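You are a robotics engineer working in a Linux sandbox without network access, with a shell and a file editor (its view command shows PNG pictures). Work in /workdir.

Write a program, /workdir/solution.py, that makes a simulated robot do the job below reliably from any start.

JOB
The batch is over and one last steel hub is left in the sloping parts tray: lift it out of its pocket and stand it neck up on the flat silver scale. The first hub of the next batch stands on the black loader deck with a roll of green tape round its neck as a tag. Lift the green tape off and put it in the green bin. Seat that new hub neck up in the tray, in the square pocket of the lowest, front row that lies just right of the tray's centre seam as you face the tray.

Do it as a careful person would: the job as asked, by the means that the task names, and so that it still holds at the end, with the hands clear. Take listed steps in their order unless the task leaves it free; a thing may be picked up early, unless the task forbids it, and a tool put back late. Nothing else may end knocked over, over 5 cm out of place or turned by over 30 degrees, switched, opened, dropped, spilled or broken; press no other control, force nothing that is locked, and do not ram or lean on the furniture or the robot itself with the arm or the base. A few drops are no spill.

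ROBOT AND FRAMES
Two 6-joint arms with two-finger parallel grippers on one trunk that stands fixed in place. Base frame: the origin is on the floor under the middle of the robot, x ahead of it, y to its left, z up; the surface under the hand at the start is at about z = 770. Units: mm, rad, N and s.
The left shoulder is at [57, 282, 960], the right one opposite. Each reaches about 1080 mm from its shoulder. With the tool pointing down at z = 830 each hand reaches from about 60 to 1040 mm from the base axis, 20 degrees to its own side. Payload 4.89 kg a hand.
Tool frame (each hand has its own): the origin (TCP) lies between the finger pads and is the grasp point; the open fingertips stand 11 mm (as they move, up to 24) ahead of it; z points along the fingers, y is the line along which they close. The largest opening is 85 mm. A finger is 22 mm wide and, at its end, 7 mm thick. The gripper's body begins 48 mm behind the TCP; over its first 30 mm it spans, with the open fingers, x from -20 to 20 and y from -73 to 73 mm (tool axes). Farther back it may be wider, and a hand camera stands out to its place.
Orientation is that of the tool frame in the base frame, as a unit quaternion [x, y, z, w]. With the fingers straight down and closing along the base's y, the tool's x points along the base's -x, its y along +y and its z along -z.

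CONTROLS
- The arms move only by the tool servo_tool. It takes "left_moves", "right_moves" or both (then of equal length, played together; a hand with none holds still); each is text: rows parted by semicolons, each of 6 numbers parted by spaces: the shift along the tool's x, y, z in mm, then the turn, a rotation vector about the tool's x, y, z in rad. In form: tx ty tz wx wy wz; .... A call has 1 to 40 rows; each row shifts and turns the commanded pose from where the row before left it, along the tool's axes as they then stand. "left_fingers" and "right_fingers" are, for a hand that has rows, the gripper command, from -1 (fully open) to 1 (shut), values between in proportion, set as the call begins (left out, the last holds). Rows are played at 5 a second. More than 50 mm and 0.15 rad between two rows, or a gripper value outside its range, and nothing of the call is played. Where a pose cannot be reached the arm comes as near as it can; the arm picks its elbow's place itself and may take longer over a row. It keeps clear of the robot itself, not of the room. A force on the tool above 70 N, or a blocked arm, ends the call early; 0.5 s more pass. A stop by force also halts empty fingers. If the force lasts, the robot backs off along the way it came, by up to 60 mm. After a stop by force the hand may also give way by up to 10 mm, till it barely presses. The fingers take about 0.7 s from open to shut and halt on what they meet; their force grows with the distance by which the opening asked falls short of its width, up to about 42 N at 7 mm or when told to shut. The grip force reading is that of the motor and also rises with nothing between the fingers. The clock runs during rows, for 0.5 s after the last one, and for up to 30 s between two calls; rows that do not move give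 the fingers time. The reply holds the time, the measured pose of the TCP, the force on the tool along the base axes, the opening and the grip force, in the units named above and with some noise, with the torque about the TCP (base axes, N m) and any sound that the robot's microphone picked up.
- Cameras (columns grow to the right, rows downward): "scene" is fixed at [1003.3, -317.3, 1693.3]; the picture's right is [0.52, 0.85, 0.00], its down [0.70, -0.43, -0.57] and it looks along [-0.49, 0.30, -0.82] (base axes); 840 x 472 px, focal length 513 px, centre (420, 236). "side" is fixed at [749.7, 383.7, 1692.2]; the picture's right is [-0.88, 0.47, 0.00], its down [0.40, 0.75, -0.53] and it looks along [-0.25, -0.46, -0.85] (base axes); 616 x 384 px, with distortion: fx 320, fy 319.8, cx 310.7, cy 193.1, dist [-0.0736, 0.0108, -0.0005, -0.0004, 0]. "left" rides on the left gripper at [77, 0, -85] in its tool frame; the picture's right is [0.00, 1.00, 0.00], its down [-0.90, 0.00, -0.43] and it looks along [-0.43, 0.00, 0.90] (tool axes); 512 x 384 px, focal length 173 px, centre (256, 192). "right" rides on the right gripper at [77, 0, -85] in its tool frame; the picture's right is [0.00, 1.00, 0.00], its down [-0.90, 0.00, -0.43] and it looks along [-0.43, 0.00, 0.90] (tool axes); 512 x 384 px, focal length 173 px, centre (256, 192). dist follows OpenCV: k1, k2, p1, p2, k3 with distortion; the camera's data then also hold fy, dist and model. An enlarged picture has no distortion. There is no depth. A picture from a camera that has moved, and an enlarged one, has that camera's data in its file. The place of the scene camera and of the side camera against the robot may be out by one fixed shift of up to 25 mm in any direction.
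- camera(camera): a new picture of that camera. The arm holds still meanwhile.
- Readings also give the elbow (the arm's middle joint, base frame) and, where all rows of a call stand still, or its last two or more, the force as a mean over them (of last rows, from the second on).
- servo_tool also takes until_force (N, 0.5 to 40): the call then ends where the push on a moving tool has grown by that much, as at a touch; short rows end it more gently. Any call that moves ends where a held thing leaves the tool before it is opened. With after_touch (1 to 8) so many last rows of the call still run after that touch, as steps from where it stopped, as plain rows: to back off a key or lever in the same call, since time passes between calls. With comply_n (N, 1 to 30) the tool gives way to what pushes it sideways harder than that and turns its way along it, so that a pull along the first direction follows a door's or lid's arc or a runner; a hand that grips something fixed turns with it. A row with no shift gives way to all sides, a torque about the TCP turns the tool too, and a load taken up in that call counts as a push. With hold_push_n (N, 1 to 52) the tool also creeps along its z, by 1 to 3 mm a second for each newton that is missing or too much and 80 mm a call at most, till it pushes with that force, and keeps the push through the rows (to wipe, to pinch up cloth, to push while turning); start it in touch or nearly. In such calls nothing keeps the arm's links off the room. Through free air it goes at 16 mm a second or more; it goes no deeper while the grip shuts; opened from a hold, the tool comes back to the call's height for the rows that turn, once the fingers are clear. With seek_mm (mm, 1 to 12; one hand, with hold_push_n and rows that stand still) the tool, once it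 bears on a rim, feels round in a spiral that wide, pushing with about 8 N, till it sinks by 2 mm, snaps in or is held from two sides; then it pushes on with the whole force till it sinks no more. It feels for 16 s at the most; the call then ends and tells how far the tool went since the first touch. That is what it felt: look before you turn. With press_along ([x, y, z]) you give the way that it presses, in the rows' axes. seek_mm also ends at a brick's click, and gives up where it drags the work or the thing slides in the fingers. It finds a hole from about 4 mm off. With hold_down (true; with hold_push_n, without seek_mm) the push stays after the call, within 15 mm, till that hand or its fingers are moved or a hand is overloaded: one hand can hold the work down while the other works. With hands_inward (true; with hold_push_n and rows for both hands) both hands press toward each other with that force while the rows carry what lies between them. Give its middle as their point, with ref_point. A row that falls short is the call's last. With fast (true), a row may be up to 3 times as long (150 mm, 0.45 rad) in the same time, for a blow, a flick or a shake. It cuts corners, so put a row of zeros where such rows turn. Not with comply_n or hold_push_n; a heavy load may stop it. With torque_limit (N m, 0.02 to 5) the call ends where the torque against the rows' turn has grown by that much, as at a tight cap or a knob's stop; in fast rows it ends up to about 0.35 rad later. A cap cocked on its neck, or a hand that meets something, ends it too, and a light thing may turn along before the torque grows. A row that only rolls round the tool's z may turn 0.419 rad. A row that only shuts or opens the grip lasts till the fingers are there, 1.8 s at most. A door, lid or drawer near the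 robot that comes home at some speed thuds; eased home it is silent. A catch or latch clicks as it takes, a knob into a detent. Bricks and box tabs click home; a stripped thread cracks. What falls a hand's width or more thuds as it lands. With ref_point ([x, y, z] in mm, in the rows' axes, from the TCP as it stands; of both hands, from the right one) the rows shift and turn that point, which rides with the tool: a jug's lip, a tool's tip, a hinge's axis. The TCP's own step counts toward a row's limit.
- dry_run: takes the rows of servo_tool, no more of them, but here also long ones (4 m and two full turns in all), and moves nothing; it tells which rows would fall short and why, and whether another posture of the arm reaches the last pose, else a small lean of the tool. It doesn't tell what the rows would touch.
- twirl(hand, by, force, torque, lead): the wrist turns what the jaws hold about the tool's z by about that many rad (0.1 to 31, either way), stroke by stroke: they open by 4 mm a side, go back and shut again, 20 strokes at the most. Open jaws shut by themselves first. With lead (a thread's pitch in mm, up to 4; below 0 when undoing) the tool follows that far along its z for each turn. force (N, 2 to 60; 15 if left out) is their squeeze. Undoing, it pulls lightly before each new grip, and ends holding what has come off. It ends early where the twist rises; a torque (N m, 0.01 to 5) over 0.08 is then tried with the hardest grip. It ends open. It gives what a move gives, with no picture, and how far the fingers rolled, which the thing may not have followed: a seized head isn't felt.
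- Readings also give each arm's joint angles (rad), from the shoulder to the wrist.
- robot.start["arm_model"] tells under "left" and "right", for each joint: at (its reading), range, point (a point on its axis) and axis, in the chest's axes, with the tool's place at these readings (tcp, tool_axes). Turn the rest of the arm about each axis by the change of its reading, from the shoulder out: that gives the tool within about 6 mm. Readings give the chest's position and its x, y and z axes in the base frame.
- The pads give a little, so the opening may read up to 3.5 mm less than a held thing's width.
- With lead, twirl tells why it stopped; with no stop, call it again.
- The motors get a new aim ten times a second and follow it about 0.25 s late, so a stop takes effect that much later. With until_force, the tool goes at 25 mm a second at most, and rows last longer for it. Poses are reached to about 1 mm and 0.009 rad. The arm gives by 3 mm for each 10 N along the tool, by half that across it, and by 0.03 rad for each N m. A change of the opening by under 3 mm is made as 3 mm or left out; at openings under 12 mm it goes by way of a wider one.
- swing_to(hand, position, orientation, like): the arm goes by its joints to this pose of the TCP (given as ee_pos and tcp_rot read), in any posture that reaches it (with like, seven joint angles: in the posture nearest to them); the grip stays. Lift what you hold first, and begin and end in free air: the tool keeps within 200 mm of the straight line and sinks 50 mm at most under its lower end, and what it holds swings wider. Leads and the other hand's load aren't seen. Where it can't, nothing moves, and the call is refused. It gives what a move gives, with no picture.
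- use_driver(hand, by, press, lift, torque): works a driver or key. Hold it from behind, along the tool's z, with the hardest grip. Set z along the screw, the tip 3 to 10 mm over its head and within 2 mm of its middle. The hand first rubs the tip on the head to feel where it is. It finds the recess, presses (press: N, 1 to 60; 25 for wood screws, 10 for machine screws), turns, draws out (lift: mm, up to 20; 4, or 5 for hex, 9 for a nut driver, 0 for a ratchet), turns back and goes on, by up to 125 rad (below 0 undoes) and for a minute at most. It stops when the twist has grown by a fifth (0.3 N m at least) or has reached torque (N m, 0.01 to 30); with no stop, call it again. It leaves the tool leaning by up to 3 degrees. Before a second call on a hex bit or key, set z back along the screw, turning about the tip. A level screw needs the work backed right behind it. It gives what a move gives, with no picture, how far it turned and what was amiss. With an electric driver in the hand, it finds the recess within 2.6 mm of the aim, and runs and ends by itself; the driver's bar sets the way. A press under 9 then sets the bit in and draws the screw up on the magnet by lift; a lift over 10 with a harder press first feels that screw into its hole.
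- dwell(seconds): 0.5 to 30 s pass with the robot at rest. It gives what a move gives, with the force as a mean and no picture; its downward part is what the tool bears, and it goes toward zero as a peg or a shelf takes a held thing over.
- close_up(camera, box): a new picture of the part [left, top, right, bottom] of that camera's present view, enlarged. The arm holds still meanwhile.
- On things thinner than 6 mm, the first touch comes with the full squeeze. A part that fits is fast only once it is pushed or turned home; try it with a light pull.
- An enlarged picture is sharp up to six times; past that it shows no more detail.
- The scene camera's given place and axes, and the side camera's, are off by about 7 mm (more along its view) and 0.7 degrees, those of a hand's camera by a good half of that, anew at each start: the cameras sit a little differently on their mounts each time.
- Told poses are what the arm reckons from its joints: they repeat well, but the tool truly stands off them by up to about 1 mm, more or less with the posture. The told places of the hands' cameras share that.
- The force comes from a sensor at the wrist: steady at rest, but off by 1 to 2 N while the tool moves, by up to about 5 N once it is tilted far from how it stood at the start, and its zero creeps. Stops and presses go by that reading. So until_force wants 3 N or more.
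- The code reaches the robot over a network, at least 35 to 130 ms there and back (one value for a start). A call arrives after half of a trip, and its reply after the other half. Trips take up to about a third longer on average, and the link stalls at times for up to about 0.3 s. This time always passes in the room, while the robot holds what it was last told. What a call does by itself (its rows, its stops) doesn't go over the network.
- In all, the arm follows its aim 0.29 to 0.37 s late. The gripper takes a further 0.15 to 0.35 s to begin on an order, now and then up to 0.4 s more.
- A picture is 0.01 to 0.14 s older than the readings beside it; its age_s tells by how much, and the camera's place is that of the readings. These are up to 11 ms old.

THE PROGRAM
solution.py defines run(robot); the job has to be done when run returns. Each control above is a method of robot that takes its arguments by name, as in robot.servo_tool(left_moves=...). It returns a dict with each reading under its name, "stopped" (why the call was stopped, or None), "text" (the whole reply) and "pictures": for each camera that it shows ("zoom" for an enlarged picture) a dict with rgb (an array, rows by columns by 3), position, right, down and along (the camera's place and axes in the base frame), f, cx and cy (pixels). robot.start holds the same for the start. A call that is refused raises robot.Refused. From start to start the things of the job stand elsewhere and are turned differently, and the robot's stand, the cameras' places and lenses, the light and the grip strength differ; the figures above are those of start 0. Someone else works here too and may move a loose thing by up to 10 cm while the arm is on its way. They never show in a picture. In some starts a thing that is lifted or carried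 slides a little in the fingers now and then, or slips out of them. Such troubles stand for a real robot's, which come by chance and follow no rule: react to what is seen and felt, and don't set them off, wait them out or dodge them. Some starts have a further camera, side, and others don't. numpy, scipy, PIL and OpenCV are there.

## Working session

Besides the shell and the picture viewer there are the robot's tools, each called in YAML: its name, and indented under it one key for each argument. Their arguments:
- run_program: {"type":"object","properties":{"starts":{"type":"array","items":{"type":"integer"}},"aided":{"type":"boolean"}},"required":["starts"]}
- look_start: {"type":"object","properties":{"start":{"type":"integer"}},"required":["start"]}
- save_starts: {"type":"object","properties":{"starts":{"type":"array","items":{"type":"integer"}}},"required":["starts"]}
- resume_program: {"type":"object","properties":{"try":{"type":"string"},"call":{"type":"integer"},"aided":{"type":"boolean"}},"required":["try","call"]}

Start 0 reads:
time: 0.0
left_ee_pos: [488.6, 276.3, 1163.5]
left_tcp_rot: [-0.001, 1.0, 0.0, 0.001]
left_wrist_force: [0.0, 0.0, 0.0]
left_moment: [0.0, 0.0, 0.0]
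left_gripper_width: 85.2
left_gripper_force: 0.1
left_joint angles: [0.023, -0.141, 0.0, 1.649, 1.51, 1.571, 0.023]
left_elbow: [0.0, 414.0, 1381.1]
right_ee_pos: [525.5, -195.1, 1083.4]
right_tcp_rot: [0.0, 1.0, 0.0, 0.0]
right_wrist_force: [0.0, 0.0, 0.0]
right_moment: [0.0, 0.0, 0.0]
right_gripper_width: 85.2
right_gripper_force: 0.1
right_joint angles: [0.187, 0.028, 0.0, 1.695, 1.723, 1.571, 0.187]
right_elbow: [70.0, -411.0, 1384.8]
chest position: [0.2, -0.1, 960.0]
chest axes: [[1.0, 0.0, 0.0], [0.0, 1.0, 0.0], [0.0, 0.0, 1.0]]
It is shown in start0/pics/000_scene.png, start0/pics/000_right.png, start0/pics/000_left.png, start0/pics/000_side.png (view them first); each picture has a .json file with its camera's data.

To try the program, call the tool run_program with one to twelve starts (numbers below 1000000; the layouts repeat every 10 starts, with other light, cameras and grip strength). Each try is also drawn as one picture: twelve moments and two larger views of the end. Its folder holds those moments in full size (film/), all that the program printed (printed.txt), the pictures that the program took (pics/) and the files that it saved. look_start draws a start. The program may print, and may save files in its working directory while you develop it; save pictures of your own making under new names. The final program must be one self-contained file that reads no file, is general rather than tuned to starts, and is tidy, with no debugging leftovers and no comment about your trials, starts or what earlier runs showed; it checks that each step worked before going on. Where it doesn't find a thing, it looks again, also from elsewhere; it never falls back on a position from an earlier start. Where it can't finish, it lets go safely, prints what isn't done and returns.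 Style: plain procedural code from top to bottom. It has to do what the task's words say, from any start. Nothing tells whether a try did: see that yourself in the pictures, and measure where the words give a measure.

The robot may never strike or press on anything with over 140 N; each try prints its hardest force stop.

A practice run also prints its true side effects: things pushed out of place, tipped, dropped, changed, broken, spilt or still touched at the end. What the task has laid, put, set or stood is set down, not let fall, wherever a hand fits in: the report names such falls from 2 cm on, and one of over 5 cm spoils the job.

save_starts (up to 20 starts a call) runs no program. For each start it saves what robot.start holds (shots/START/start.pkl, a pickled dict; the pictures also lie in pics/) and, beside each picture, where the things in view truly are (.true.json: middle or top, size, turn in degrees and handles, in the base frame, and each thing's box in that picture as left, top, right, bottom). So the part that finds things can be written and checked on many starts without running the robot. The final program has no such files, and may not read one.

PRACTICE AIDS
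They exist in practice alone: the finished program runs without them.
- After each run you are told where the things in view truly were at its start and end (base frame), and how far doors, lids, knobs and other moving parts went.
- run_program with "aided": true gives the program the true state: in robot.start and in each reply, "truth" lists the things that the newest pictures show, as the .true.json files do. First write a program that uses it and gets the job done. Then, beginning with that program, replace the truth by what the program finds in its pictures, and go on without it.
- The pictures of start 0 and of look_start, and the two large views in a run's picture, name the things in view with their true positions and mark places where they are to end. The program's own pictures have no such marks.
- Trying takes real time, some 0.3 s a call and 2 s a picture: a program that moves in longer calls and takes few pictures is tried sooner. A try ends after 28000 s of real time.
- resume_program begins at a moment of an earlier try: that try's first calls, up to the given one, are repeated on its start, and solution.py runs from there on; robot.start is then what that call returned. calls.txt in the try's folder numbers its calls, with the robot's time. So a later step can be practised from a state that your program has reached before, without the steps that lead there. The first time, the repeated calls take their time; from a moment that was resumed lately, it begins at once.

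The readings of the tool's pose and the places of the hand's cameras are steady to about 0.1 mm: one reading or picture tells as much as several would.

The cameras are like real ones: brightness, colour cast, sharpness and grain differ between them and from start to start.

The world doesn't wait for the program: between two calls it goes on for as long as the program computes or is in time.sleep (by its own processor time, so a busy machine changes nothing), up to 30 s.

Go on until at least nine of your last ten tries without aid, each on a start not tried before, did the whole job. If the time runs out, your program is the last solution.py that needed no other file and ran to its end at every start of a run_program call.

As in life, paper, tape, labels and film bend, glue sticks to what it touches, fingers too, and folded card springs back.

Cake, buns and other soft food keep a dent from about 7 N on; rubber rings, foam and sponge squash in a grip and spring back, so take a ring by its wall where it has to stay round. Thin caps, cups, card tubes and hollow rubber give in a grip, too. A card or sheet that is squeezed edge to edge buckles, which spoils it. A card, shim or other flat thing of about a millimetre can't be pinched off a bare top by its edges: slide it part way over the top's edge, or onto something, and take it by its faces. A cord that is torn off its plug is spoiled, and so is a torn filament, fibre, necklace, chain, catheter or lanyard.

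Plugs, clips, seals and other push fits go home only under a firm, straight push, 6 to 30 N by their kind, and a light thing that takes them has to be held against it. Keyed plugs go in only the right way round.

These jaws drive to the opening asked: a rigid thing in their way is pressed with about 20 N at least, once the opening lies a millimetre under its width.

```bash
cd /workdir; ls -laR . | head -50; cat start0/pics/*.json; nproc; free -g; python3 -V
```

```text
.:
total 16
drwxr-xr-x  4 agent agent 4096 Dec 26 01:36 .
drwxr-xr-x 22 root  root  4096 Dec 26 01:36 ..
drwxr-xr-x  2 agent agent 4096 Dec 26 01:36 pics
drwxr-xr-x  3 agent agent 4096 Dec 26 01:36 start0

./pics:
total 8
drwxr-xr-x 2 agent agent 4096 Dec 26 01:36 .
drwxr-xr-x 4 agent agent 4096 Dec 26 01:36 ..

./start0:
total 12
drwxr-xr-x 3 agent agent 4096 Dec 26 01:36 .
drwxr-xr-x 4 agent agent 4096 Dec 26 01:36 ..
drwxr-xr-x 2 agent agent 4096 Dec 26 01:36 pics

./start0/pics:
total 1472
drwxr-xr-x 2 agent agent   4096 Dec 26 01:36 .
drwxr-xr-x 3 agent agent   4096 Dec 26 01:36 ..
-rw-r--r-- 1 agent agent    194 Jan  1  1970 000_left.json
-rw-r--r-- 1 agent agent 310901 Jan  1  1970 000_left.png
-rw-r--r-- 1 agent agent    193 Jan  1  1970 000_right.json
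-rw-r--r-- 1 agent agent 273094 Jan  1  1970 000_right.png
-rw-r--r-- 1 agent agent    195 Jan  1  1970 000_scene.json
-rw-r--r-- 1 agent agent 556053 Jan  1  1970 000_scene.png
-rw-r--r-- 1 agent agent    272 Jan  1  1970 000_side.json
-rw-r--r-- 1 agent agent 336199 Jan  1  1970 000_side.png
{"position": [411.0, 276.9, 1247.9], "right": [-0.0008, 1.0, -0.0001], "down": [0.9018, 0.0008, 0.4321], "along": [0.4321, 0.0003, -0.9018], "f": 173.2, "cx": 256.0, "cy": 192.0, "age_s": 0.022}{"position": [448.2, -194.6, 1168.3], "right": [0.001, 1.0, 0.0012], "down": [0.9027, -0.0015, 0.4303], "along": [0.4303, 0.0006, -0.9027], "f": 173.2, "cx": 256.0, "cy": 192.0, "age_s": 0.028}{"position": [1003.3, -317.3, 1693.3], "right": [0.5212, 0.8534, 0.0], "down": [0.699, -0.4269, -0.5737], "along": [-0.4896, 0.299, -0.8191], "f": 513.2, "cx": 420.0, "cy": 236.0, "age_s": 0.073}{"position": [749.7, 383.7, 1692.2], "right": [-0.8827, 0.47, 0.0], "down": [0.3999, 0.751, -0.5255], "along": [-0.247, -0.4638, -0.8508], "f": 320.0, "cx": 310.7, "cy": 193.1, "fy": 319.8, "dist": [-0.0736, 0.0108, -0.0005, -0.0004, 0], "model": "radial", "age_s": 0.063}2
               total        used        free      shared  buff/cache   available
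Mem:               3           0           3           0           0           3
Swap:              0           0           0
Python 3.13.15
```

View /workdir/start0/pics/000_scene.png

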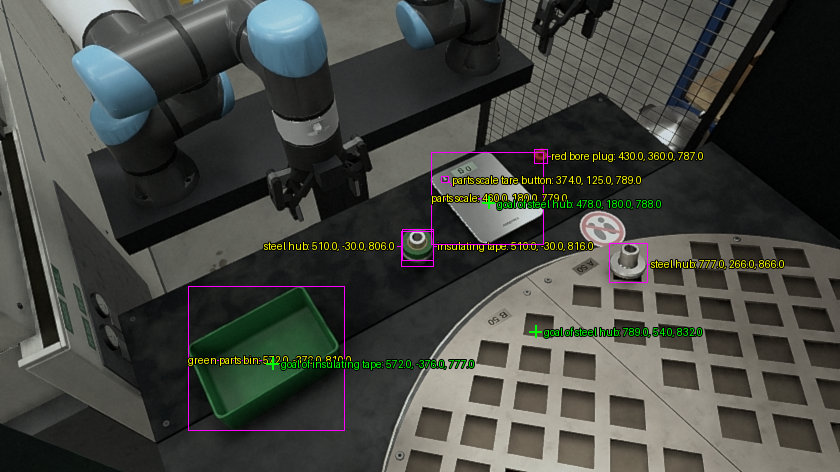

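View /workdir/start0/pics/000_right.png

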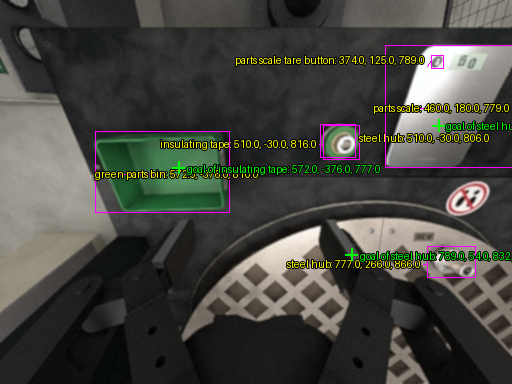

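View /workdir/start0/pics/000_left.png

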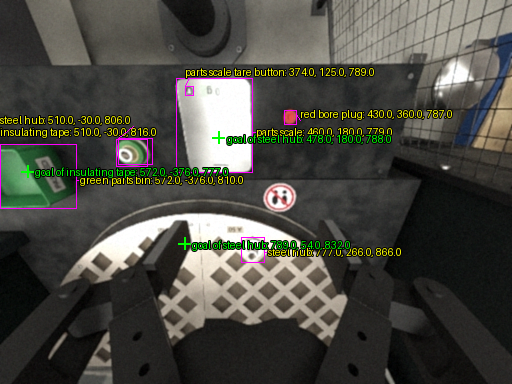

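View /workdir/start0/pics/000_side.png

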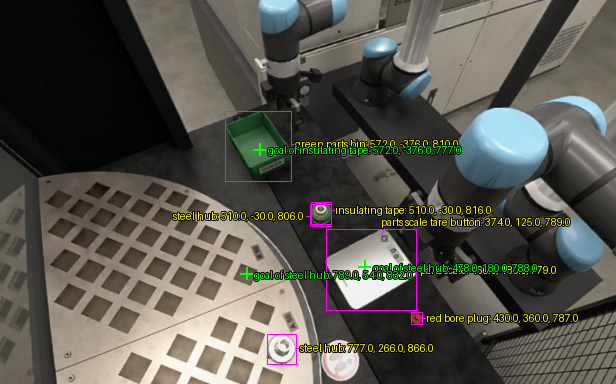

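save_starts:
  starts: [0,1,2,3,4,5,6,7,8,9,10,11,12,13,14,15,16,17,18,19]

```text
shots/0: start.pkl, pics/000_scene.true.json, pics/000_right.true.json, pics/000_left.true.json, pics/000_side.true.json
shots/1: start.pkl, pics/000_scene.true.json, pics/000_right.true.json, pics/000_left.true.json, pics/000_side.true.json
shots/2: start.pkl, pics/000_scene.true.json, pics/000_right.true.json, pics/000_left.true.json, pics/000_side.true.json
shots/3: start.pkl, pics/000_scene.true.json, pics/000_right.true.json, pics/000_left.true.json, pics/000_side.true.json
shots/4: start.pkl, pics/000_scene.true.json, pics/000_right.true.json, pics/000_left.true.json, pics/000_side.true.json
shots/5: start.pkl, pics/000_scene.true.json, pics/000_right.true.json, pics/000_left.true.json, pics/000_side.true.json
shots/6: start.pkl, pics/000_scene.true.json, pics/000_right.true.json, pics/000_left.true.json, pics/000_side.true.json
shots/7: start.pkl, pics/000_scene.true.json, pics/000_right.true.json, pics/000_left.true.json, pics/000_side.true.json
shots/8: start.pkl, pics/000_scene.true.json, pics/000_right.true.json, pics/000_left.true.json, pics/000_side.true.json
shots/9: start.pkl, pics/000_scene.true.json, pics/000_right.true.json, pics/000_left.true.json, pics/000_side.true.json
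shots/10: start.pkl, pics/000_scene.true.json, pics/000_right.true.json, pics/000_left.true.json, pics/000_side.true.json
shots/11: start.pkl, pics/000_scene.true.json, pics/000_right.true.json, pics/000_left.true.json, pics/000_side.true.json
shots/12: start.pkl, pics/000_scene.true.json, pics/000_right.true.json, pics/000_left.true.json, pics/000_side.true.json
shots/13: start.pkl, pics/000_scene.true.json, pics/000_right.true.json, pics/000_left.true.json, pics/000_side.true.json
shots/14: start.pkl, pics/000_scene.true.json, pics/000_right.true.json, pics/000_left.true.json, pics/000_side.true.json
shots/15: start.pkl, pics/000_scene.true.json, pics/000_right.true.json, pics/000_left.true.json, pics/000_side.true.json
shots/16: start.pkl, pics/000_scene.true.json, pics/000_right.true.json, pics/000_left.true.json, pics/000_side.true.json
shots/17: start.pkl, pics/000_scene.true.json, pics/000_right.true.json, pics/000_left.true.json, pics/000_side.true.json
shots/18: start.pkl, pics/000_scene.true.json, pics/000_right.true.json, pics/000_left.true.json, pics/000_side.true.json
shots/19: start.pkl, pics/000_scene.true.json, pics/000_right.true.json, pics/000_left.true.json, pics/000_side.true.json
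```

```bash
cd /workdir; ls -R shots/0; cat shots/0/pics/000_scene.true.json; python3 -c "
import pickle
s=pickle.load(open('shots/0/start.pkl','rb'))
for k,v in s.items():
    if k=='pictures':
        for c,p in v.items(): print(c,{a:(b.shape if hasattr(b,'shape') and b.ndim>1 else b) for a,b in p.items()})
    else: print(k,repr(v))
"; pip list 2>/dev/null
```

```text
shots/0:
pics
start.pkl

shots/0/pics:
000_left.json
000_left.png
000_left.true.json
000_right.json
000_right.png
000_right.true.json
000_scene.json
000_scene.png
000_scene.true.json
000_side.json
000_side.png
000_side.true.json
{"time_s": 0.0, "things": [{"name": "steel hub", "centre": [777.0, 266.0, 866.0], "size": [66.0, 66.0, 72.0], "yaw": -180.0, "tilt": 15, "foot_top_z": [823.0, 910.0], "box": [609, 243, 647, 282]}, {"name": "parts scale pan", "top": [478.0, 180.0, 788.0], "size": [146.0, 140.0], "yaw": -90.0}, {"name": "insulating tape", "centre": [510.0, -30.0, 816.0], "size": [62.0, 62.0, 19.0], "yaw": -90.0, "tilt": 0, "foot_top_z": [807.0, 826.0], "box": [402, 229, 433, 260]}, {"name": "green parts bin", "centre": [572.0, -376.0, 810.0], "size": [150.0, 220.0, 80.0], "yaw": -178.0, "tilt": 0, "foot_top_z": [770.0, 850.0], "box": [188, 286, 344, 430]}, {"name": "steel hub", "centre": [510.0, -30.0, 806.0], "size": [66.0, 66.0, 72.0], "yaw": -90.0, "tilt": 0, "foot_top_z": [770.0, 842.0], "box": [401, 231, 433, 266]}, {"name": "middle front tray pocket", "top": [789.0, 54.0, 832.0], "size": [50.0, 50.0], "yaw": -46.0}, {"name": "red bore plug", "centre": [430.0, 360.0, 787.0], "size": [30.0, 30.0, 34.0], "yaw": -90.0, "tilt": 0, "foot_top_z": [770.0, 804.0], "box": [534, 149, 547, 163]}, {"name": "parts scale", "centre": [460.0, 180.0, 779.0], "size": [170.0, 220.0, 18.0], "yaw": -90.0, "tilt":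 0, "foot_top_z": [770.0, 788.0], "box": [431, 152, 543, 244]}, {"name": "parts scale tare button", "centre": [374.0, 125.0, 789.0], "handles": [[374.0, 125.0, 791.0]], "moves": "slides", "axis": [0.0, 0.0, -1.0], "now": -0.0, "shut_open": [0.0, 2.0], "box": [441, 176, 448, 182]}]}stopped None
text 'time: 0.0\nleft_ee_pos: [488.6, 276.3, 1163.5]\nleft_tcp_rot: [-0.001, 1.0, 0.0, 0.001]\nleft_wrist_force: [0.0, 0.0, 0.0]\nleft_moment: [0.0, 0.0, 0.0]\nleft_gripper_width: 85.2\nleft_gripper_force: 0.1\nleft_joint angles: [0.023, -0.141, 0.0, 1.649, 1.51, 1.571, 0.023]\nleft_elbow: [0.0, 414.0, 1381.1]\nright_ee_pos: [525.5, -195.1, 1083.4]\nright_tcp_rot: [0.0, 1.0, 0.0, 0.0]\nright_wrist_force: [0.0, 0.0, 0.0]\nright_moment: [0.0, 0.0, 0.0]\nright_gripper_width: 85.2\nright_gripper_force: 0.1\nright_joint angles: [0.187, 0.028, 0.0, 1.695, 1.723, 1.571, 0.187]\nright_elbow: [70.0, -411.0, 1384.8]\nchest position: [0.2, -0.1, 960.0]\nchest axes: [[1.0, 0.0, 0.0], [0.0, 1.0, 0.0], [0.0, 0.0, 1.0]]'
time 0.0
left_ee_pos [488.6, 276.3, 1163.5]
left_tcp_rot [-0.001, 1.0, 0.0, 0.001]
left_wrist_force [0.0, 0.0, 0.0]
left_moment [0.0, 0.0, 0.0]
left_gripper_width 85.2
left_gripper_force 0.1
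left_joint angles [0.023, -0.141, 0.0, 1.649, 1.51, 1.571, 0.023]
left_elbow [0.0, 414.0, 1381.1]
right_ee_pos [525.5, -195.1, 1083.4]
right_tcp_rot [0.0, 1.0, 0.0, 0.0]
right_wrist_force [0.0, 0.0, 0.0]
right_moment [0.0, 0.0, 0.0]
right_gripper_width 85.2
right_gripper_force 0.1
right_joint angles [0.187, 0.028, 0.0, 1.695, 1.723, 1.571, 0.187]
right_elbow [70.0, -411.0, 1384.8]
chest position [0.2, -0.1, 960.0]
chest axes [[1.0, 0.0, 0.0], [0.0, 1.0, 0.0], [0.0, 0.0, 1.0]]
scene {'position': array([1003.3, -317.3, 1693.3]), 'right': array([0.5212, 0.8534, 0.    ]), 'down': array([ 0.699 , -0.4269, -0.5737]), 'along': array([-0.4896,  0.299 , -0.8191]), 'f': 513.2, 'cx': 420.0, 'cy': 236.0, 'age_s': 0.073, 'rgb': (472, 840, 3)}
right {'position': array([ 448.2, -194.6, 1168.3]), 'right': array([0.001 , 1.    , 0.0012]), 'down': array([ 0.9027, -0.0015,  0.4303]), 'along': array([ 4.303e-01,  6.000e-04, -9.027e-01]), 'f': 173.2, 'cx': 256.0, 'cy': 192.0, 'age_s': 0.028, 'rgb': (384, 512, 3)}
left {'position': array([ 411. ,  276.9, 1247.9]), 'right': array([-8.e-04,  1.e+00, -1.e-04]), 'down': array([9.018e-01, 8.000e-04, 4.321e-01]), 'along': array([ 4.321e-01,  3.000e-04, -9.018e-01]), 'f': 173.2, 'cx': 256.0, 'cy': 192.0, 'age_s': 0.022, 'rgb': (384, 512, 3)}
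side {'position': array([ 749.7,  383.7, 1692.2]), 'right': array([-0.8827,  0.47  ,  0.    ]), 'down': array([ 0.3999,  0.751 , -0.5255]), 'along': array([-0.247 , -0.4638, -0.8508]), 'f': 320.0, 'cx': 310.7, 'cy': 193.1, 'fy': 319.8, 'dist': array([-0.0736,  0.0108, -0.0005, -0.0004,  0.    ]), 'model': 'radial', 'age_s': 0.063, 'rgb': (384, 616, 3)}
arm_model {'left': {'at': [0.02199, -0.1419, 0.0, 1.64986, 1.50936, 1.56992, 0.02356], 'range': [[-2.96706, 2.96706], [-1.65806, 1.95477], [0.0, 0.0], [0.03491, 2.86234], [-1.15192, 4.76475], [-2.96706, 2.96706], [-3.05433, 3.05433]], 'point': [[60.0, 420.0, 0.0], [57.0, 282.0, 0.0], [57.0, 282.0, 0.0], [-0.2, 414.3, 420.7], [390.9, 405.7, 445.3], [388.1, 278.7, 445.3], [488.2, 276.4, 345.5]], 'axis': [[0.0, 0.0, -1.0], [0.022, 0.9998, 0.0], [0.0, 0.0, 0.0], [0.022, 0.9998, 0.0], [-0.022, -0.9998, 0.0], [0.9998, -0.022, 0.0014], [-0.0014, 0.0008, 1.0]], 'slides': [False, False, False, False, False, False, False], 'tcp': [488.4, 276.3, 203.4], 'tool_axes': [[-1.0, -0.0014, -0.0014], [-0.0014, 1.0, -0.0008], [0.0014, -0.0008, -1.0]]}, 'right': {'at': [0.18762, 0.02758, 0.0, 1.69524, 1.72264, 1.5701, 0.18762], 'range': [[-2.96706, 2.96706], [-1.65806, 1.95477], [0.0, 0.0], [0.03491, 2.86234], [-1.15192, 4.76475], [-2.96706, 2.96706], [-3.05433, 3.05433]], 'point': [[60.0, -420.0, 0.0], [34.3, -284.4, 0.0], [34.3, -284.4, 0.0], [70.2, -410.9, 424.8], [450.9, -338.7, 365.4], [427.2, -213.9, 365.4], [525.5, -195.2, 265.4]], 'axis': [[0.0, 0.0, 1.0], [-0.1865, 0.9825, 0.0], [0.0, 0.0, 0.0], [-0.1865, 0.9825, 0.0], [0.1865, -0.9825, 0.0], [-0.9825, -0.1865, 0.0002], [-0.0004, 0.0006, -1.0]], 'slides': [False, False, False, False, False, False, False], 'tcp': [525.4, -195.1, 123.4], 'tool_axes': [[-1.0, 0.0, 0.0004], [0.0, 1.0, 0.0006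], [-0.0004, 0.0006, -1.0]]}}
```

```bash
cd /workdir; python3 -c "
import json,glob,pickle
for i in range(20):
    T={}
    for f in glob.glob(f'shots/{i}/pics/*.true.json'):
        for t in json.load(open(f))['things']:
            T[(t['name'],tuple(t.get('centre',t.get('top'))))]=t
    s=pickle.load(open(f'shots/{i}/start.pkl','rb'))
    print('---',i,list(s['pictures']),s['left_ee_pos'],s['right_ee_pos'],s['chest position'],s['pictures']['scene']['position'],s['pictures']['scene']['f'],s['pictures']['left']['f'],s['pictures']['right']['f'])
    for k in sorted(T):
        t=T[k]; 
        if 'button' in k[0]: continue
        print('  ',k,t.get('size'),t.get('yaw'),t.get('tilt'),t.get('foot_top_z'))
"; python3 -c "
import cv2,scipy,numpy,PIL;print(cv2.__version__,scipy.__version__,numpy.__version__,PIL.__version__)"; python3 -c "import matplotlib"
```

```text
--- 0 ['scene', 'right', 'left', 'side'] [488.6, 276.3, 1163.5] [525.5, -195.1, 1083.4] [0.2, -0.1, 960.0] [1003.3 -317.3 1693.3] 513.2 173.2 173.2
   ('green parts bin', (572.0, -376.0, 810.0)) [150.0, 220.0, 80.0] -178.0 0 [770.0, 850.0]
   ('insulating tape', (510.0, -30.0, 816.0)) [62.0, 62.0, 19.0] -90.0 0 [807.0, 826.0]
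   ('middle front tray pocket', (789.0, 54.0, 832.0)) [50.0, 50.0] -46.0 None None
   ('parts scale', (460.0, 180.0, 779.0)) [170.0, 220.0, 18.0] -90.0 0 [770.0, 788.0]
   ('parts scale pan', (478.0, 180.0, 788.0)) [146.0, 140.0] -90.0 None None
   ('red bore plug', (430.0, 360.0, 787.0)) [30.0, 30.0, 34.0] -90.0 0 [770.0, 804.0]
   ('steel hub', (510.0, -30.0, 806.0)) [66.0, 66.0, 72.0] -90.0 0 [770.0, 842.0]
   ('steel hub', (777.0, 266.0, 866.0)) [66.0, 66.0, 72.0] -180.0 15 [823.0, 910.0]
--- 1 ['scene', 'right', 'left', 'side'] [551.5, 266.3, 1061.6] [606.1, -266.4, 1076.2] [0.0, -0.1, 960.1] [ 928.   413.7 1584.1] 414.6 173.2 173.2
   ('green parts bin', (422.0, -373.0, 810.0)) [150.0, 220.0, 80.0] -90.0 0 [770.0, 850.0]
   ('insulating tape', (510.0, -30.0, 816.0)) [62.0, 62.0, 19.0] -90.0 0 [807.0, 826.0]
   ('middle front tray pocket', (789.0, 54.0, 832.0)) [50.0, 50.0] -46.0 None None
   ('parts scale', (460.0, 180.0, 779.0)) [170.0, 220.0, 18.0] -90.0 0 [770.0, 788.0]
   ('parts scale pan', (478.0, 180.0, 788.0)) [146.0, 140.0] -90.0 None None
   ('red bore plug', (430.0, 360.0, 787.0)) [30.0, 30.0, 34.0] -90.0 0 [770.0, 804.0]
   ('steel hub', (510.0, -30.0, 806.0)) [66.0, 66.0, 72.0] -90.0 0 [770.0, 842.0]
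   ('steel hub', (777.0, 266.0, 866.0)) [66.0, 66.0, 72.0] 180.0 15 [823.0, 910.0]
--- 2 ['scene', 'right', 'left', 'side'] [511.2, 230.1, 1164.0] [669.0, -313.3, 1067.2] [0.1, 0.0, 960.1] [ 760.1  507.2 1591.1] 417.4 173.2 173.2
   ('green parts bin', (549.0, -437.0, 810.0)) [150.0, 220.0, 80.0] 179.0 0 [770.0, 850.0]
   ('insulating tape', (510.0, -30.0, 816.0)) [62.0, 62.0, 19.0] -90.0 0 [807.0, 826.0]
   ('middle front tray pocket', (789.0, 54.0, 832.0)) [50.0, 50.0] -46.0 None None
   ('parts scale', (460.0, 180.0, 779.0)) [170.0, 220.0, 18.0] -90.0 0 [770.0, 788.0]
   ('parts scale pan', (478.0, 180.0, 788.0)) [146.0, 140.0] -90.0 None None
   ('red bore plug', (430.0, 360.0, 787.0)) [30.0, 30.0, 34.0] -90.0 0 [770.0, 804.0]
   ('steel hub', (510.0, -30.0, 806.0)) [66.0, 66.0, 72.0] -90.0 0 [770.0, 842.0]
   ('steel hub', (777.0, 266.0, 866.0)) [66.0, 66.0, 72.0] 180.0 15 [823.0, 910.0]
--- 3 ['scene', 'right', 'left', 'side'] [508.9, 235.5, 1143.8] [516.4, -218.1, 1088.6] [0.1, -0.0, 959.9] [ 983.5  413.9 1570.7] 429.3 173.2 173.2
   ('green parts bin', (504.0, -290.0, 810.0)) [150.0, 220.0, 80.0] 62.0 0 [770.0, 850.0]
   ('insulating tape', (560.0, -30.0, 816.0)) [62.0, 62.0, 19.0] -90.0 0 [807.0, 826.0]
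   ('middle front tray pocket', (839.0, 54.0, 832.0)) [50.0, 50.0] -46.0 None None
   ('parts scale', (510.0, 180.0, 779.0)) [170.0, 220.0, 18.0] -90.0 0 [770.0, 788.0]
   ('parts scale pan', (528.0, 180.0, 788.0)) [146.0, 140.0] -90.0 None None
   ('red bore plug', (480.0, 360.0, 787.0)) [30.0, 30.0, 34.0] -90.0 0 [770.0, 804.0]
   ('steel hub', (560.0, -30.0, 806.0)) [66.0, 66.0, 72.0] -90.0 0 [770.0, 842.0]
   ('steel hub', (827.0, 266.0, 866.0)) [66.0, 66.0, 72.0] 180.0 15 [823.0, 910.0]
--- 4 ['scene', 'right', 'left', 'side'] [529.8, 183.3, 1133.0] [533.7, -171.6, 1133.1] [0.1, -0.2, 960.0] [1080.3 -256.2 1680.3] 602.0 173.2 173.2
   ('green parts bin', (467.0, -381.0, 810.0)) [150.0, 220.0, 80.0] 81.0 0 [770.0, 850.0]
   ('insulating tape', (560.0, -30.0, 816.0)) [62.0, 62.0, 19.0] -90.0 0 [807.0, 826.0]
   ('middle front tray pocket', (839.0, 54.0, 832.0)) [50.0, 50.0] -46.0 None None
   ('parts scale', (510.0, 180.0, 779.0)) [170.0, 220.0, 18.0] -90.0 0 [770.0, 788.0]
   ('parts scale pan', (528.0, 180.0, 788.0)) [146.0, 140.0] -90.0 None None
   ('red bore plug', (480.0, 360.0, 787.0)) [30.0, 30.0, 34.0] -90.0 0 [770.0, 804.0]
   ('steel hub', (560.0, -30.0, 806.0)) [66.0, 66.0, 72.0] -90.0 0 [770.0, 842.0]
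   ('steel hub', (827.0, 266.0, 866.0)) [66.0, 66.0, 72.0] -180.0 15 [823.0, 910.0]
--- 5 ['scene', 'right', 'left', 'side'] [513.5, 224.9, 1168.6] [528.8, -185.2, 1165.5] [0.2, 0.2, 960.1] [ 732.4 -715.9 1458.1] 514.5 173.2 173.2
   ('green parts bin', (572.0, -261.0, 810.0)) [150.0, 220.0, 80.0] 64.0 0 [770.0, 850.0]
   ('insulating tape', (560.0, -30.0, 816.0)) [62.0, 62.0, 19.0] -90.0 0 [807.0, 826.0]
   ('middle front tray pocket', (839.0, 54.0, 832.0)) [50.0, 50.0] -46.0 None None
   ('parts scale', (510.0, 180.0, 779.0)) [170.0, 220.0, 18.0] -90.0 0 [770.0, 788.0]
   ('parts scale pan', (528.0, 180.0, 788.0)) [146.0, 140.0] -90.0 None None
   ('red bore plug', (480.0, 360.0, 787.0)) [30.0, 30.0, 34.0] -90.0 0 [770.0, 804.0]
   ('steel hub', (560.0, -30.0, 806.0)) [66.0, 66.0, 72.0] -90.0 0 [770.0, 842.0]
   ('steel hub', (827.0, 266.0, 866.0)) [66.0, 66.0, 72.0] -180.0 15 [823.0, 910.0]
--- 6 ['scene', 'right', 'left', 'side'] [530.1, 182.3, 1151.4] [535.8, -165.5, 1151.6] [0.1, -0.0, 960.0] [1099.9  375.  1521.3] 483.7 173.2 173.2
   ('green parts bin', (638.0, -375.0, 810.0)) [150.0, 220.0, 80.0] -22.0 0 [770.0, 850.0]
   ('insulating tape', (560.0, -30.0, 816.0)) [62.0, 62.0, 19.0] -90.0 0 [807.0, 826.0]
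   ('middle front tray pocket', (839.0, 54.0, 832.0)) [50.0, 50.0] -46.0 None None
   ('parts scale', (510.0, 180.0, 779.0)) [170.0, 220.0, 18.0] -90.0 0 [770.0, 788.0]
   ('parts scale pan', (528.0, 180.0, 788.0)) [146.0, 140.0] -90.0 None None
   ('red bore plug', (480.0, 360.0, 787.0)) [30.0, 30.0, 34.0] -90.0 0 [770.0, 804.0]
   ('steel hub', (560.0, -30.0, 806.0)) [66.0, 66.0, 72.0] -90.0 0 [770.0, 842.0]
   ('steel hub', (827.0, 266.0, 866.0)) [66.0, 66.0, 72.0] -180.0 15 [823.0, 910.0]
--- 7 ['scene', 'right', 'left', 'side'] [550.4, 310.4, 1156.6] [642.8, -312.7, 1083.3] [0.0, -0.1, 960.1] [1138.5  246.9 1575.7] 475.1 173.2 173.2
   ('green parts bin', (686.0, -244.0, 810.0)) [150.0, 220.0, 80.0] 105.0 0 [770.0, 850.0]
   ('insulating tape', (610.0, -30.0, 816.0)) [62.0, 62.0, 19.0] -90.0 0 [807.0, 826.0]
   ('middle front tray pocket', (889.0, 54.0, 832.0)) [50.0, 50.0] -46.0 None None
   ('parts scale', (560.0, 180.0, 779.0)) [170.0, 220.0, 18.0] -90.0 0 [770.0, 788.0]
   ('parts scale pan', (578.0, 180.0, 788.0)) [146.0, 140.0] -90.0 None None
   ('red bore plug', (530.0, 360.0, 787.0)) [30.0, 30.0, 34.0] -90.0 0 [770.0, 804.0]
   ('steel hub', (610.0, -30.0, 806.0)) [66.0, 66.0, 72.0] -90.0 0 [770.0, 842.0]
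   ('steel hub', (877.0, 266.0, 866.0)) [66.0, 66.0, 72.0] 180.0 15 [823.0, 910.0]
--- 8 ['scene', 'right', 'left', 'side'] [522.3, 204.3, 1154.6] [564.3, -193.3, 1124.7] [-0.0, -0.0, 960.1] [ 729.4  481.  1660.1] 459.4 173.2 173.2
   ('green parts bin', (509.0, -242.0, 810.0)) [150.0, 220.0, 80.0] -98.0 0 [770.0, 850.0]
   ('insulating tape', (610.0, -30.0, 816.0)) [62.0, 62.0, 19.0] -90.0 0 [807.0, 826.0]
   ('middle front tray pocket', (889.0, 54.0, 832.0)) [50.0, 50.0] -46.0 None None
   ('parts scale', (560.0, 180.0, 779.0)) [170.0, 220.0, 18.0] -90.0 0 [770.0, 788.0]
   ('parts scale pan', (578.0, 180.0, 788.0)) [146.0, 140.0] -90.0 None None
   ('red bore plug', (530.0, 360.0, 787.0)) [30.0, 30.0, 34.0] -90.0 0 [770.0, 804.0]
   ('steel hub', (610.0, -30.0, 806.0)) [66.0, 66.0, 72.0] -90.0 0 [770.0, 842.0]
   ('steel hub', (877.0, 266.0, 866.0)) [66.0, 66.0, 72.0] 180.0 15 [823.0, 910.0]
--- 9 ['scene', 'right', 'left', 'side'] [555.1, 384.7, 1157.7] [593.0, -176.3, 1092.0] [-0.3, 0.1, 960.0] [ 909.3  542.8 1563.8] 447.5 173.2 173.2
   ('green parts bin', (491.0, -162.0, 810.0)) [150.0, 220.0, 80.0] -44.0 0 [770.0, 850.0]
   ('insulating tape', (560.0, 20.0, 816.0)) [62.0, 62.0, 19.0] -90.0 0 [807.0, 826.0]
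   ('middle front tray pocket', (839.0, 104.0, 832.0)) [50.0, 50.0] -46.0 None None
   ('parts scale', (510.0, 230.0, 779.0)) [170.0, 220.0, 18.0] -90.0 0 [770.0, 788.0]
   ('parts scale pan', (528.0, 230.0, 788.0)) [146.0, 140.0] -90.0 None None
   ('red bore plug', (480.0, 410.0, 787.0)) [30.0, 30.0, 34.0] -90.0 0 [770.0, 804.0]
   ('steel hub', (560.0, 20.0, 806.0)) [66.0, 66.0, 72.0] -90.0 0 [770.0, 842.0]
   ('steel hub', (828.0, 316.0, 866.0)) [66.0, 66.0, 72.0] 180.0 15 [823.0, 910.0]
--- 10 ['scene', 'right', 'left', 'side'] [524.5, 197.6, 1152.2] [616.2, -318.0, 1080.4] [0.1, -0.0, 960.0] [ 808.4  563.  1501.8] 456.7 173.2 173.2
   ('green parts bin', (572.0, -376.0, 810.0)) [150.0, 220.0, 80.0] -178.0 0 [770.0, 850.0]
   ('insulating tape', (510.0, -30.0, 816.0)) [62.0, 62.0, 19.0] -90.0 0 [807.0, 826.0]
   ('middle front tray pocket', (789.0, 54.0, 832.0)) [50.0, 50.0] -46.0 None None
   ('parts scale', (460.0, 180.0, 779.0)) [170.0, 220.0, 18.0] -90.0 0 [770.0, 788.0]
   ('parts scale pan', (478.0, 180.0, 788.0)) [146.0, 140.0] -90.0 None None
   ('red bore plug', (430.0, 360.0, 787.0)) [30.0, 30.0, 34.0] -90.0 0 [770.0, 804.0]
   ('steel hub', (510.0, -30.0, 806.0)) [66.0, 66.0, 72.0] -90.0 0 [770.0, 842.0]
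   ('steel hub', (777.0, 266.0, 866.0)) [66.0, 66.0, 72.0] 180.0 15 [823.0, 910.0]
--- 11 ['scene', 'right', 'left', 'side'] [627.2, 310.4, 1138.9] [533.6, -172.1, 1165.4] [-0.1, 0.1, 960.0] [1092.2 -244.2 1621.5] 611.4 173.2 173.2
   ('green parts bin', (422.0, -373.0, 810.0)) [150.0, 220.0, 80.0] -90.0 0 [770.0, 850.0]
   ('insulating tape', (510.0, -30.0, 816.0)) [62.0, 62.0, 19.0] -90.0 0 [807.0, 826.0]
   ('middle front tray pocket', (789.0, 54.0, 832.0)) [50.0, 50.0] -46.0 None None
   ('parts scale', (460.0, 180.0, 779.0)) [170.0, 220.0, 18.0] -90.0 0 [770.0, 788.0]
   ('parts scale pan', (478.0, 180.0, 788.0)) [146.0, 140.0] -90.0 None None
   ('red bore plug', (430.0, 360.0, 787.0)) [30.0, 30.0, 34.0] -90.0 0 [770.0, 804.0]
   ('steel hub', (510.0, -30.0, 806.0)) [66.0, 66.0, 72.0] -90.0 0 [770.0, 842.0]
   ('steel hub', (777.0, 266.0, 866.0)) [66.0, 66.0, 72.0] -180.0 15 [823.0, 910.0]
--- 12 ['scene', 'right', 'left', 'side'] [624.7, 333.5, 1111.5] [542.8, -272.9, 1134.2] [0.0, -0.0, 960.1] [1050.4 -366.6 1658.7] 536.0 173.2 173.2
   ('green parts bin', (549.0, -437.0, 810.0)) [150.0, 220.0, 80.0] 179.0 0 [770.0, 850.0]
   ('insulating tape', (510.0, -30.0, 816.0)) [62.0, 62.0, 19.0] -90.0 0 [807.0, 826.0]
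   ('middle front tray pocket', (789.0, 54.0, 832.0)) [50.0, 50.0] -46.0 None None
   ('parts scale', (460.0, 180.0, 779.0)) [170.0, 220.0, 18.0] -90.0 0 [770.0, 788.0]
   ('parts scale pan', (478.0, 180.0, 788.0)) [146.0, 140.0] -90.0 None None
   ('red bore plug', (430.0, 360.0, 787.0)) [30.0, 30.0, 34.0] -90.0 0 [770.0, 804.0]
   ('steel hub', (510.0, -30.0, 806.0)) [66.0, 66.0, 72.0] -90.0 0 [770.0, 842.0]
   ('steel hub', (777.0, 266.0, 866.0)) [66.0, 66.0, 72.0] 180.0 15 [823.0, 910.0]
--- 13 ['scene', 'right', 'left', 'side'] [606.2, 355.8, 1070.8] [517.0, -216.0, 1134.8] [-0.0, 0.1, 959.8] [ 649.8 -763.  1410.7] 508.0 173.2 173.2
   ('green parts bin', (504.0, -290.0, 810.0)) [150.0, 220.0, 80.0] 62.0 0 [770.0, 850.0]
   ('insulating tape', (560.0, -30.0, 816.0)) [62.0, 62.0, 19.0] -90.0 0 [807.0, 826.0]
   ('middle front tray pocket', (839.0, 54.0, 832.0)) [50.0, 50.0] -46.0 None None
   ('parts scale', (510.0, 180.0, 779.0)) [170.0, 220.0, 18.0] -90.0 0 [770.0, 788.0]
   ('parts scale pan', (528.0, 180.0, 788.0)) [146.0, 140.0] -90.0 None None
   ('red bore plug', (480.0, 360.0, 787.0)) [30.0, 30.0, 34.0] -90.0 0 [770.0, 804.0]
   ('steel hub', (560.0, -30.0, 806.0)) [66.0, 66.0, 72.0] -90.0 0 [770.0, 842.0]
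   ('steel hub', (827.0, 266.0, 866.0)) [66.0, 66.0, 72.0] 180.0 15 [823.0, 910.0]
--- 14 ['scene', 'right', 'left', 'side'] [521.3, 205.9, 1169.2] [519.4, -211.4, 1159.6] [0.0, 0.0, 960.0] [1087.4  472.  1424.9] 479.1 173.2 173.2
   ('green parts bin', (467.0, -381.0, 810.0)) [150.0, 220.0, 80.0] 81.0 0 [770.0, 850.0]
   ('insulating tape', (560.0, -30.0, 816.0)) [62.0, 62.0, 19.0] -90.0 0 [807.0, 826.0]
   ('middle front tray pocket', (839.0, 54.0, 832.0)) [50.0, 50.0] -46.0 None None
   ('parts scale', (510.0, 180.0, 779.0)) [170.0, 220.0, 18.0] -90.0 0 [770.0, 788.0]
   ('parts scale pan', (528.0, 180.0, 788.0)) [146.0, 140.0] -90.0 None None
   ('red bore plug', (480.0, 360.0, 787.0)) [30.0, 30.0, 34.0] -90.0 0 [770.0, 804.0]
   ('steel hub', (560.0, -30.0, 806.0)) [66.0, 66.0, 72.0] -90.0 0 [770.0, 842.0]
   ('steel hub', (827.0, 266.0, 866.0)) [66.0, 66.0, 72.0] 180.0 15 [823.0, 910.0]
--- 15 ['scene', 'right', 'left', 'side'] [505.6, 241.8, 1150.0] [509.9, -232.7, 1168.1] [0.0, -0.0, 960.0] [ 934.8  305.8 1662.6] 418.6 173.2 173.2
   ('green parts bin', (572.0, -261.0, 810.0)) [150.0, 220.0, 80.0] 64.0 0 [770.0, 850.0]
   ('insulating tape', (560.0, -30.0, 816.0)) [62.0, 62.0, 19.0] -90.0 0 [807.0, 826.0]
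   ('middle front tray pocket', (839.0, 54.0, 832.0)) [50.0, 50.0] -46.0 None None
   ('parts scale', (510.0, 180.0, 779.0)) [170.0, 220.0, 18.0] -90.0 0 [770.0, 788.0]
   ('parts scale pan', (528.0, 180.0, 788.0)) [146.0, 140.0] -90.0 None None
   ('red bore plug', (480.0, 360.0, 787.0)) [30.0, 30.0, 34.0] -90.0 0 [770.0, 804.0]
   ('steel hub', (560.0, -30.0, 806.0)) [66.0, 66.0, 72.0] -90.0 0 [770.0, 842.0]
   ('steel hub', (827.0, 266.0, 866.0)) [66.0, 66.0, 72.0] 180.0 15 [823.0, 910.0]
--- 16 ['scene', 'right', 'left', 'side'] [583.8, 329.5, 1168.7] [600.5, -229.3, 1127.7] [0.1, 0.1, 959.9] [1050.4  235.6 1662.2] 516.7 173.2 173.2
   ('green parts bin', (638.0, -375.0, 810.0)) [150.0, 220.0, 80.0] -22.0 0 [770.0, 850.0]
   ('insulating tape', (560.0, -30.0, 816.0)) [62.0, 62.0, 19.0] -90.0 0 [807.0, 826.0]
   ('middle front tray pocket', (839.0, 54.0, 832.0)) [50.0, 50.0] -46.0 None None
   ('parts scale', (510.0, 180.0, 779.0)) [170.0, 220.0, 18.0] -90.0 0 [770.0, 788.0]
   ('parts scale pan', (528.0, 180.0, 788.0)) [146.0, 140.0] -90.0 None None
   ('red bore plug', (480.0, 360.0, 787.0)) [30.0, 30.0, 34.0] -90.0 0 [770.0, 804.0]
   ('steel hub', (560.0, -30.0, 806.0)) [66.0, 66.0, 72.0] -90.0 0 [770.0, 842.0]
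   ('steel hub', (827.0, 266.0, 866.0)) [66.0, 66.0, 72.0] 180.0 15 [823.0, 910.0]
--- 17 ['scene', 'right', 'left', 'side'] [291.8, 537.3, 1106.4] [558.1, -253.3, 1104.6] [-0.0, 0.0, 960.1] [1158.9  358.7 1741.5] 569.5 173.2 173.2
   ('green parts bin', (686.0, -244.0, 810.0)) [150.0, 220.0, 80.0] 105.0 0 [770.0, 850.0]
   ('insulating tape', (610.0, -30.0, 816.0)) [62.0, 62.0, 19.0] -90.0 0 [807.0, 826.0]
   ('middle front tray pocket', (889.0, 54.0, 832.0)) [50.0, 50.0] -46.0 None None
   ('parts scale pan', (578.0, 180.0, 788.0)) [146.0, 140.0] -90.0 None None
   ('red bore plug', (530.0, 360.0, 787.0)) [30.0, 30.0, 34.0] -90.0 0 [770.0, 804.0]
   ('steel hub', (610.0, -30.0, 806.0)) [66.0, 66.0, 72.0] -90.0 0 [770.0, 842.0]
   ('steel hub', (877.0, 266.0, 866.0)) [66.0, 66.0, 72.0] 180.0 15 [823.0, 910.0]
--- 18 ['scene', 'right', 'left', 'side'] [496.2, 260.9, 1144.2] [569.8, -261.4, 1120.5] [-0.1, -0.0, 960.0] [ 804.6  570.8 1561.3] 474.6 173.2 173.2
   ('green parts bin', (509.0, -242.0, 810.0)) [150.0, 220.0, 80.0] -98.0 0 [770.0, 850.0]
   ('insulating tape', (610.0, -30.0, 816.0)) [62.0, 62.0, 19.0] -90.0 0 [807.0, 826.0]
   ('middle front tray pocket', (889.0, 54.0, 832.0)) [50.0, 50.0] -46.0 None None
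   ('parts scale', (560.0, 180.0, 779.0)) [170.0, 220.0, 18.0] -90.0 0 [770.0, 788.0]
   ('parts scale pan', (578.0, 180.0, 788.0)) [146.0, 140.0] -90.0 None None
   ('red bore plug', (530.0, 360.0, 787.0)) [30.0, 30.0, 34.0] -90.0 0 [770.0, 804.0]
   ('steel hub', (610.0, -30.0, 806.0)) [66.0, 66.0, 72.0] -90.0 0 [770.0, 842.0]
   ('steel hub', (877.0, 266.0, 866.0)) [66.0, 66.0, 72.0] 180.0 15 [823.0, 910.0]
--- 19 ['scene', 'right', 'left', 'side'] [614.0, 372.7, 1136.2] [534.8, -167.2, 1170.4] [0.0, -0.0, 960.3] [1018.3  525.3 1487.2] 463.4 173.2 173.2
   ('green parts bin', (491.0, -162.0, 810.0)) [150.0, 220.0, 80.0] -44.0 0 [770.0, 850.0]
   ('insulating tape', (560.0, 20.0, 816.0)) [62.0, 62.0, 19.0] -90.0 0 [807.0, 826.0]
   ('middle front tray pocket', (839.0, 104.0, 832.0)) [50.0, 50.0] -46.0 None None
   ('parts scale', (510.0, 230.0, 779.0)) [170.0, 220.0, 18.0] -90.0 0 [770.0, 788.0]
   ('parts scale pan', (528.0, 230.0, 788.0)) [146.0, 140.0] -90.0 None None
   ('red bore plug', (480.0, 410.0, 787.0)) [30.0, 30.0, 34.0] -90.0 0 [770.0, 804.0]
   ('steel hub', (560.0, 20.0, 806.0)) [66.0, 66.0, 72.0] -90.0 0 [770.0, 842.0]
   ('steel hub', (827.0, 316.0, 866.0)) [66.0, 66.0, 72.0] -180.0 15 [823.0, 910.0]
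4.12.0 1.16.1 2.3.5 12.3.0Traceback (most recent call last):
  File "<string>", line 1, in <module>
    import matplotlib
ModuleNotFoundError: No module named 'matplotlib'
```

```bash
cd /workdir; mkdir -p v; python3 -c "
import cv2,numpy as np
ims=[cv2.imread(f'shots/{i}/pics/000_scene.png') for i in range(20)]
print([i.shape for i in ims])
for k in range(3):
    sub=ims[k*6:k*6+6]
    cv2.imwrite(f'v/scene{k}.png',np.vstack([np.hstack(sub[j*2:j*2+2]) for j in range(3)]))
"
```

```text
[(472, 840, 3), (472, 840, 3), (472, 840, 3), (472, 840, 3), (472, 840, 3), (472, 840, 3), (472, 840, 3), (472, 840, 3), (472, 840, 3), (472, 840, 3), (472, 840, 3), (472, 840, 3), (472, 840, 3), (472, 840, 3), (472, 840, 3), (472, 840, 3), (472, 840, 3), (472, 840, 3), (472, 840, 3), (472, 840, 3)]
```

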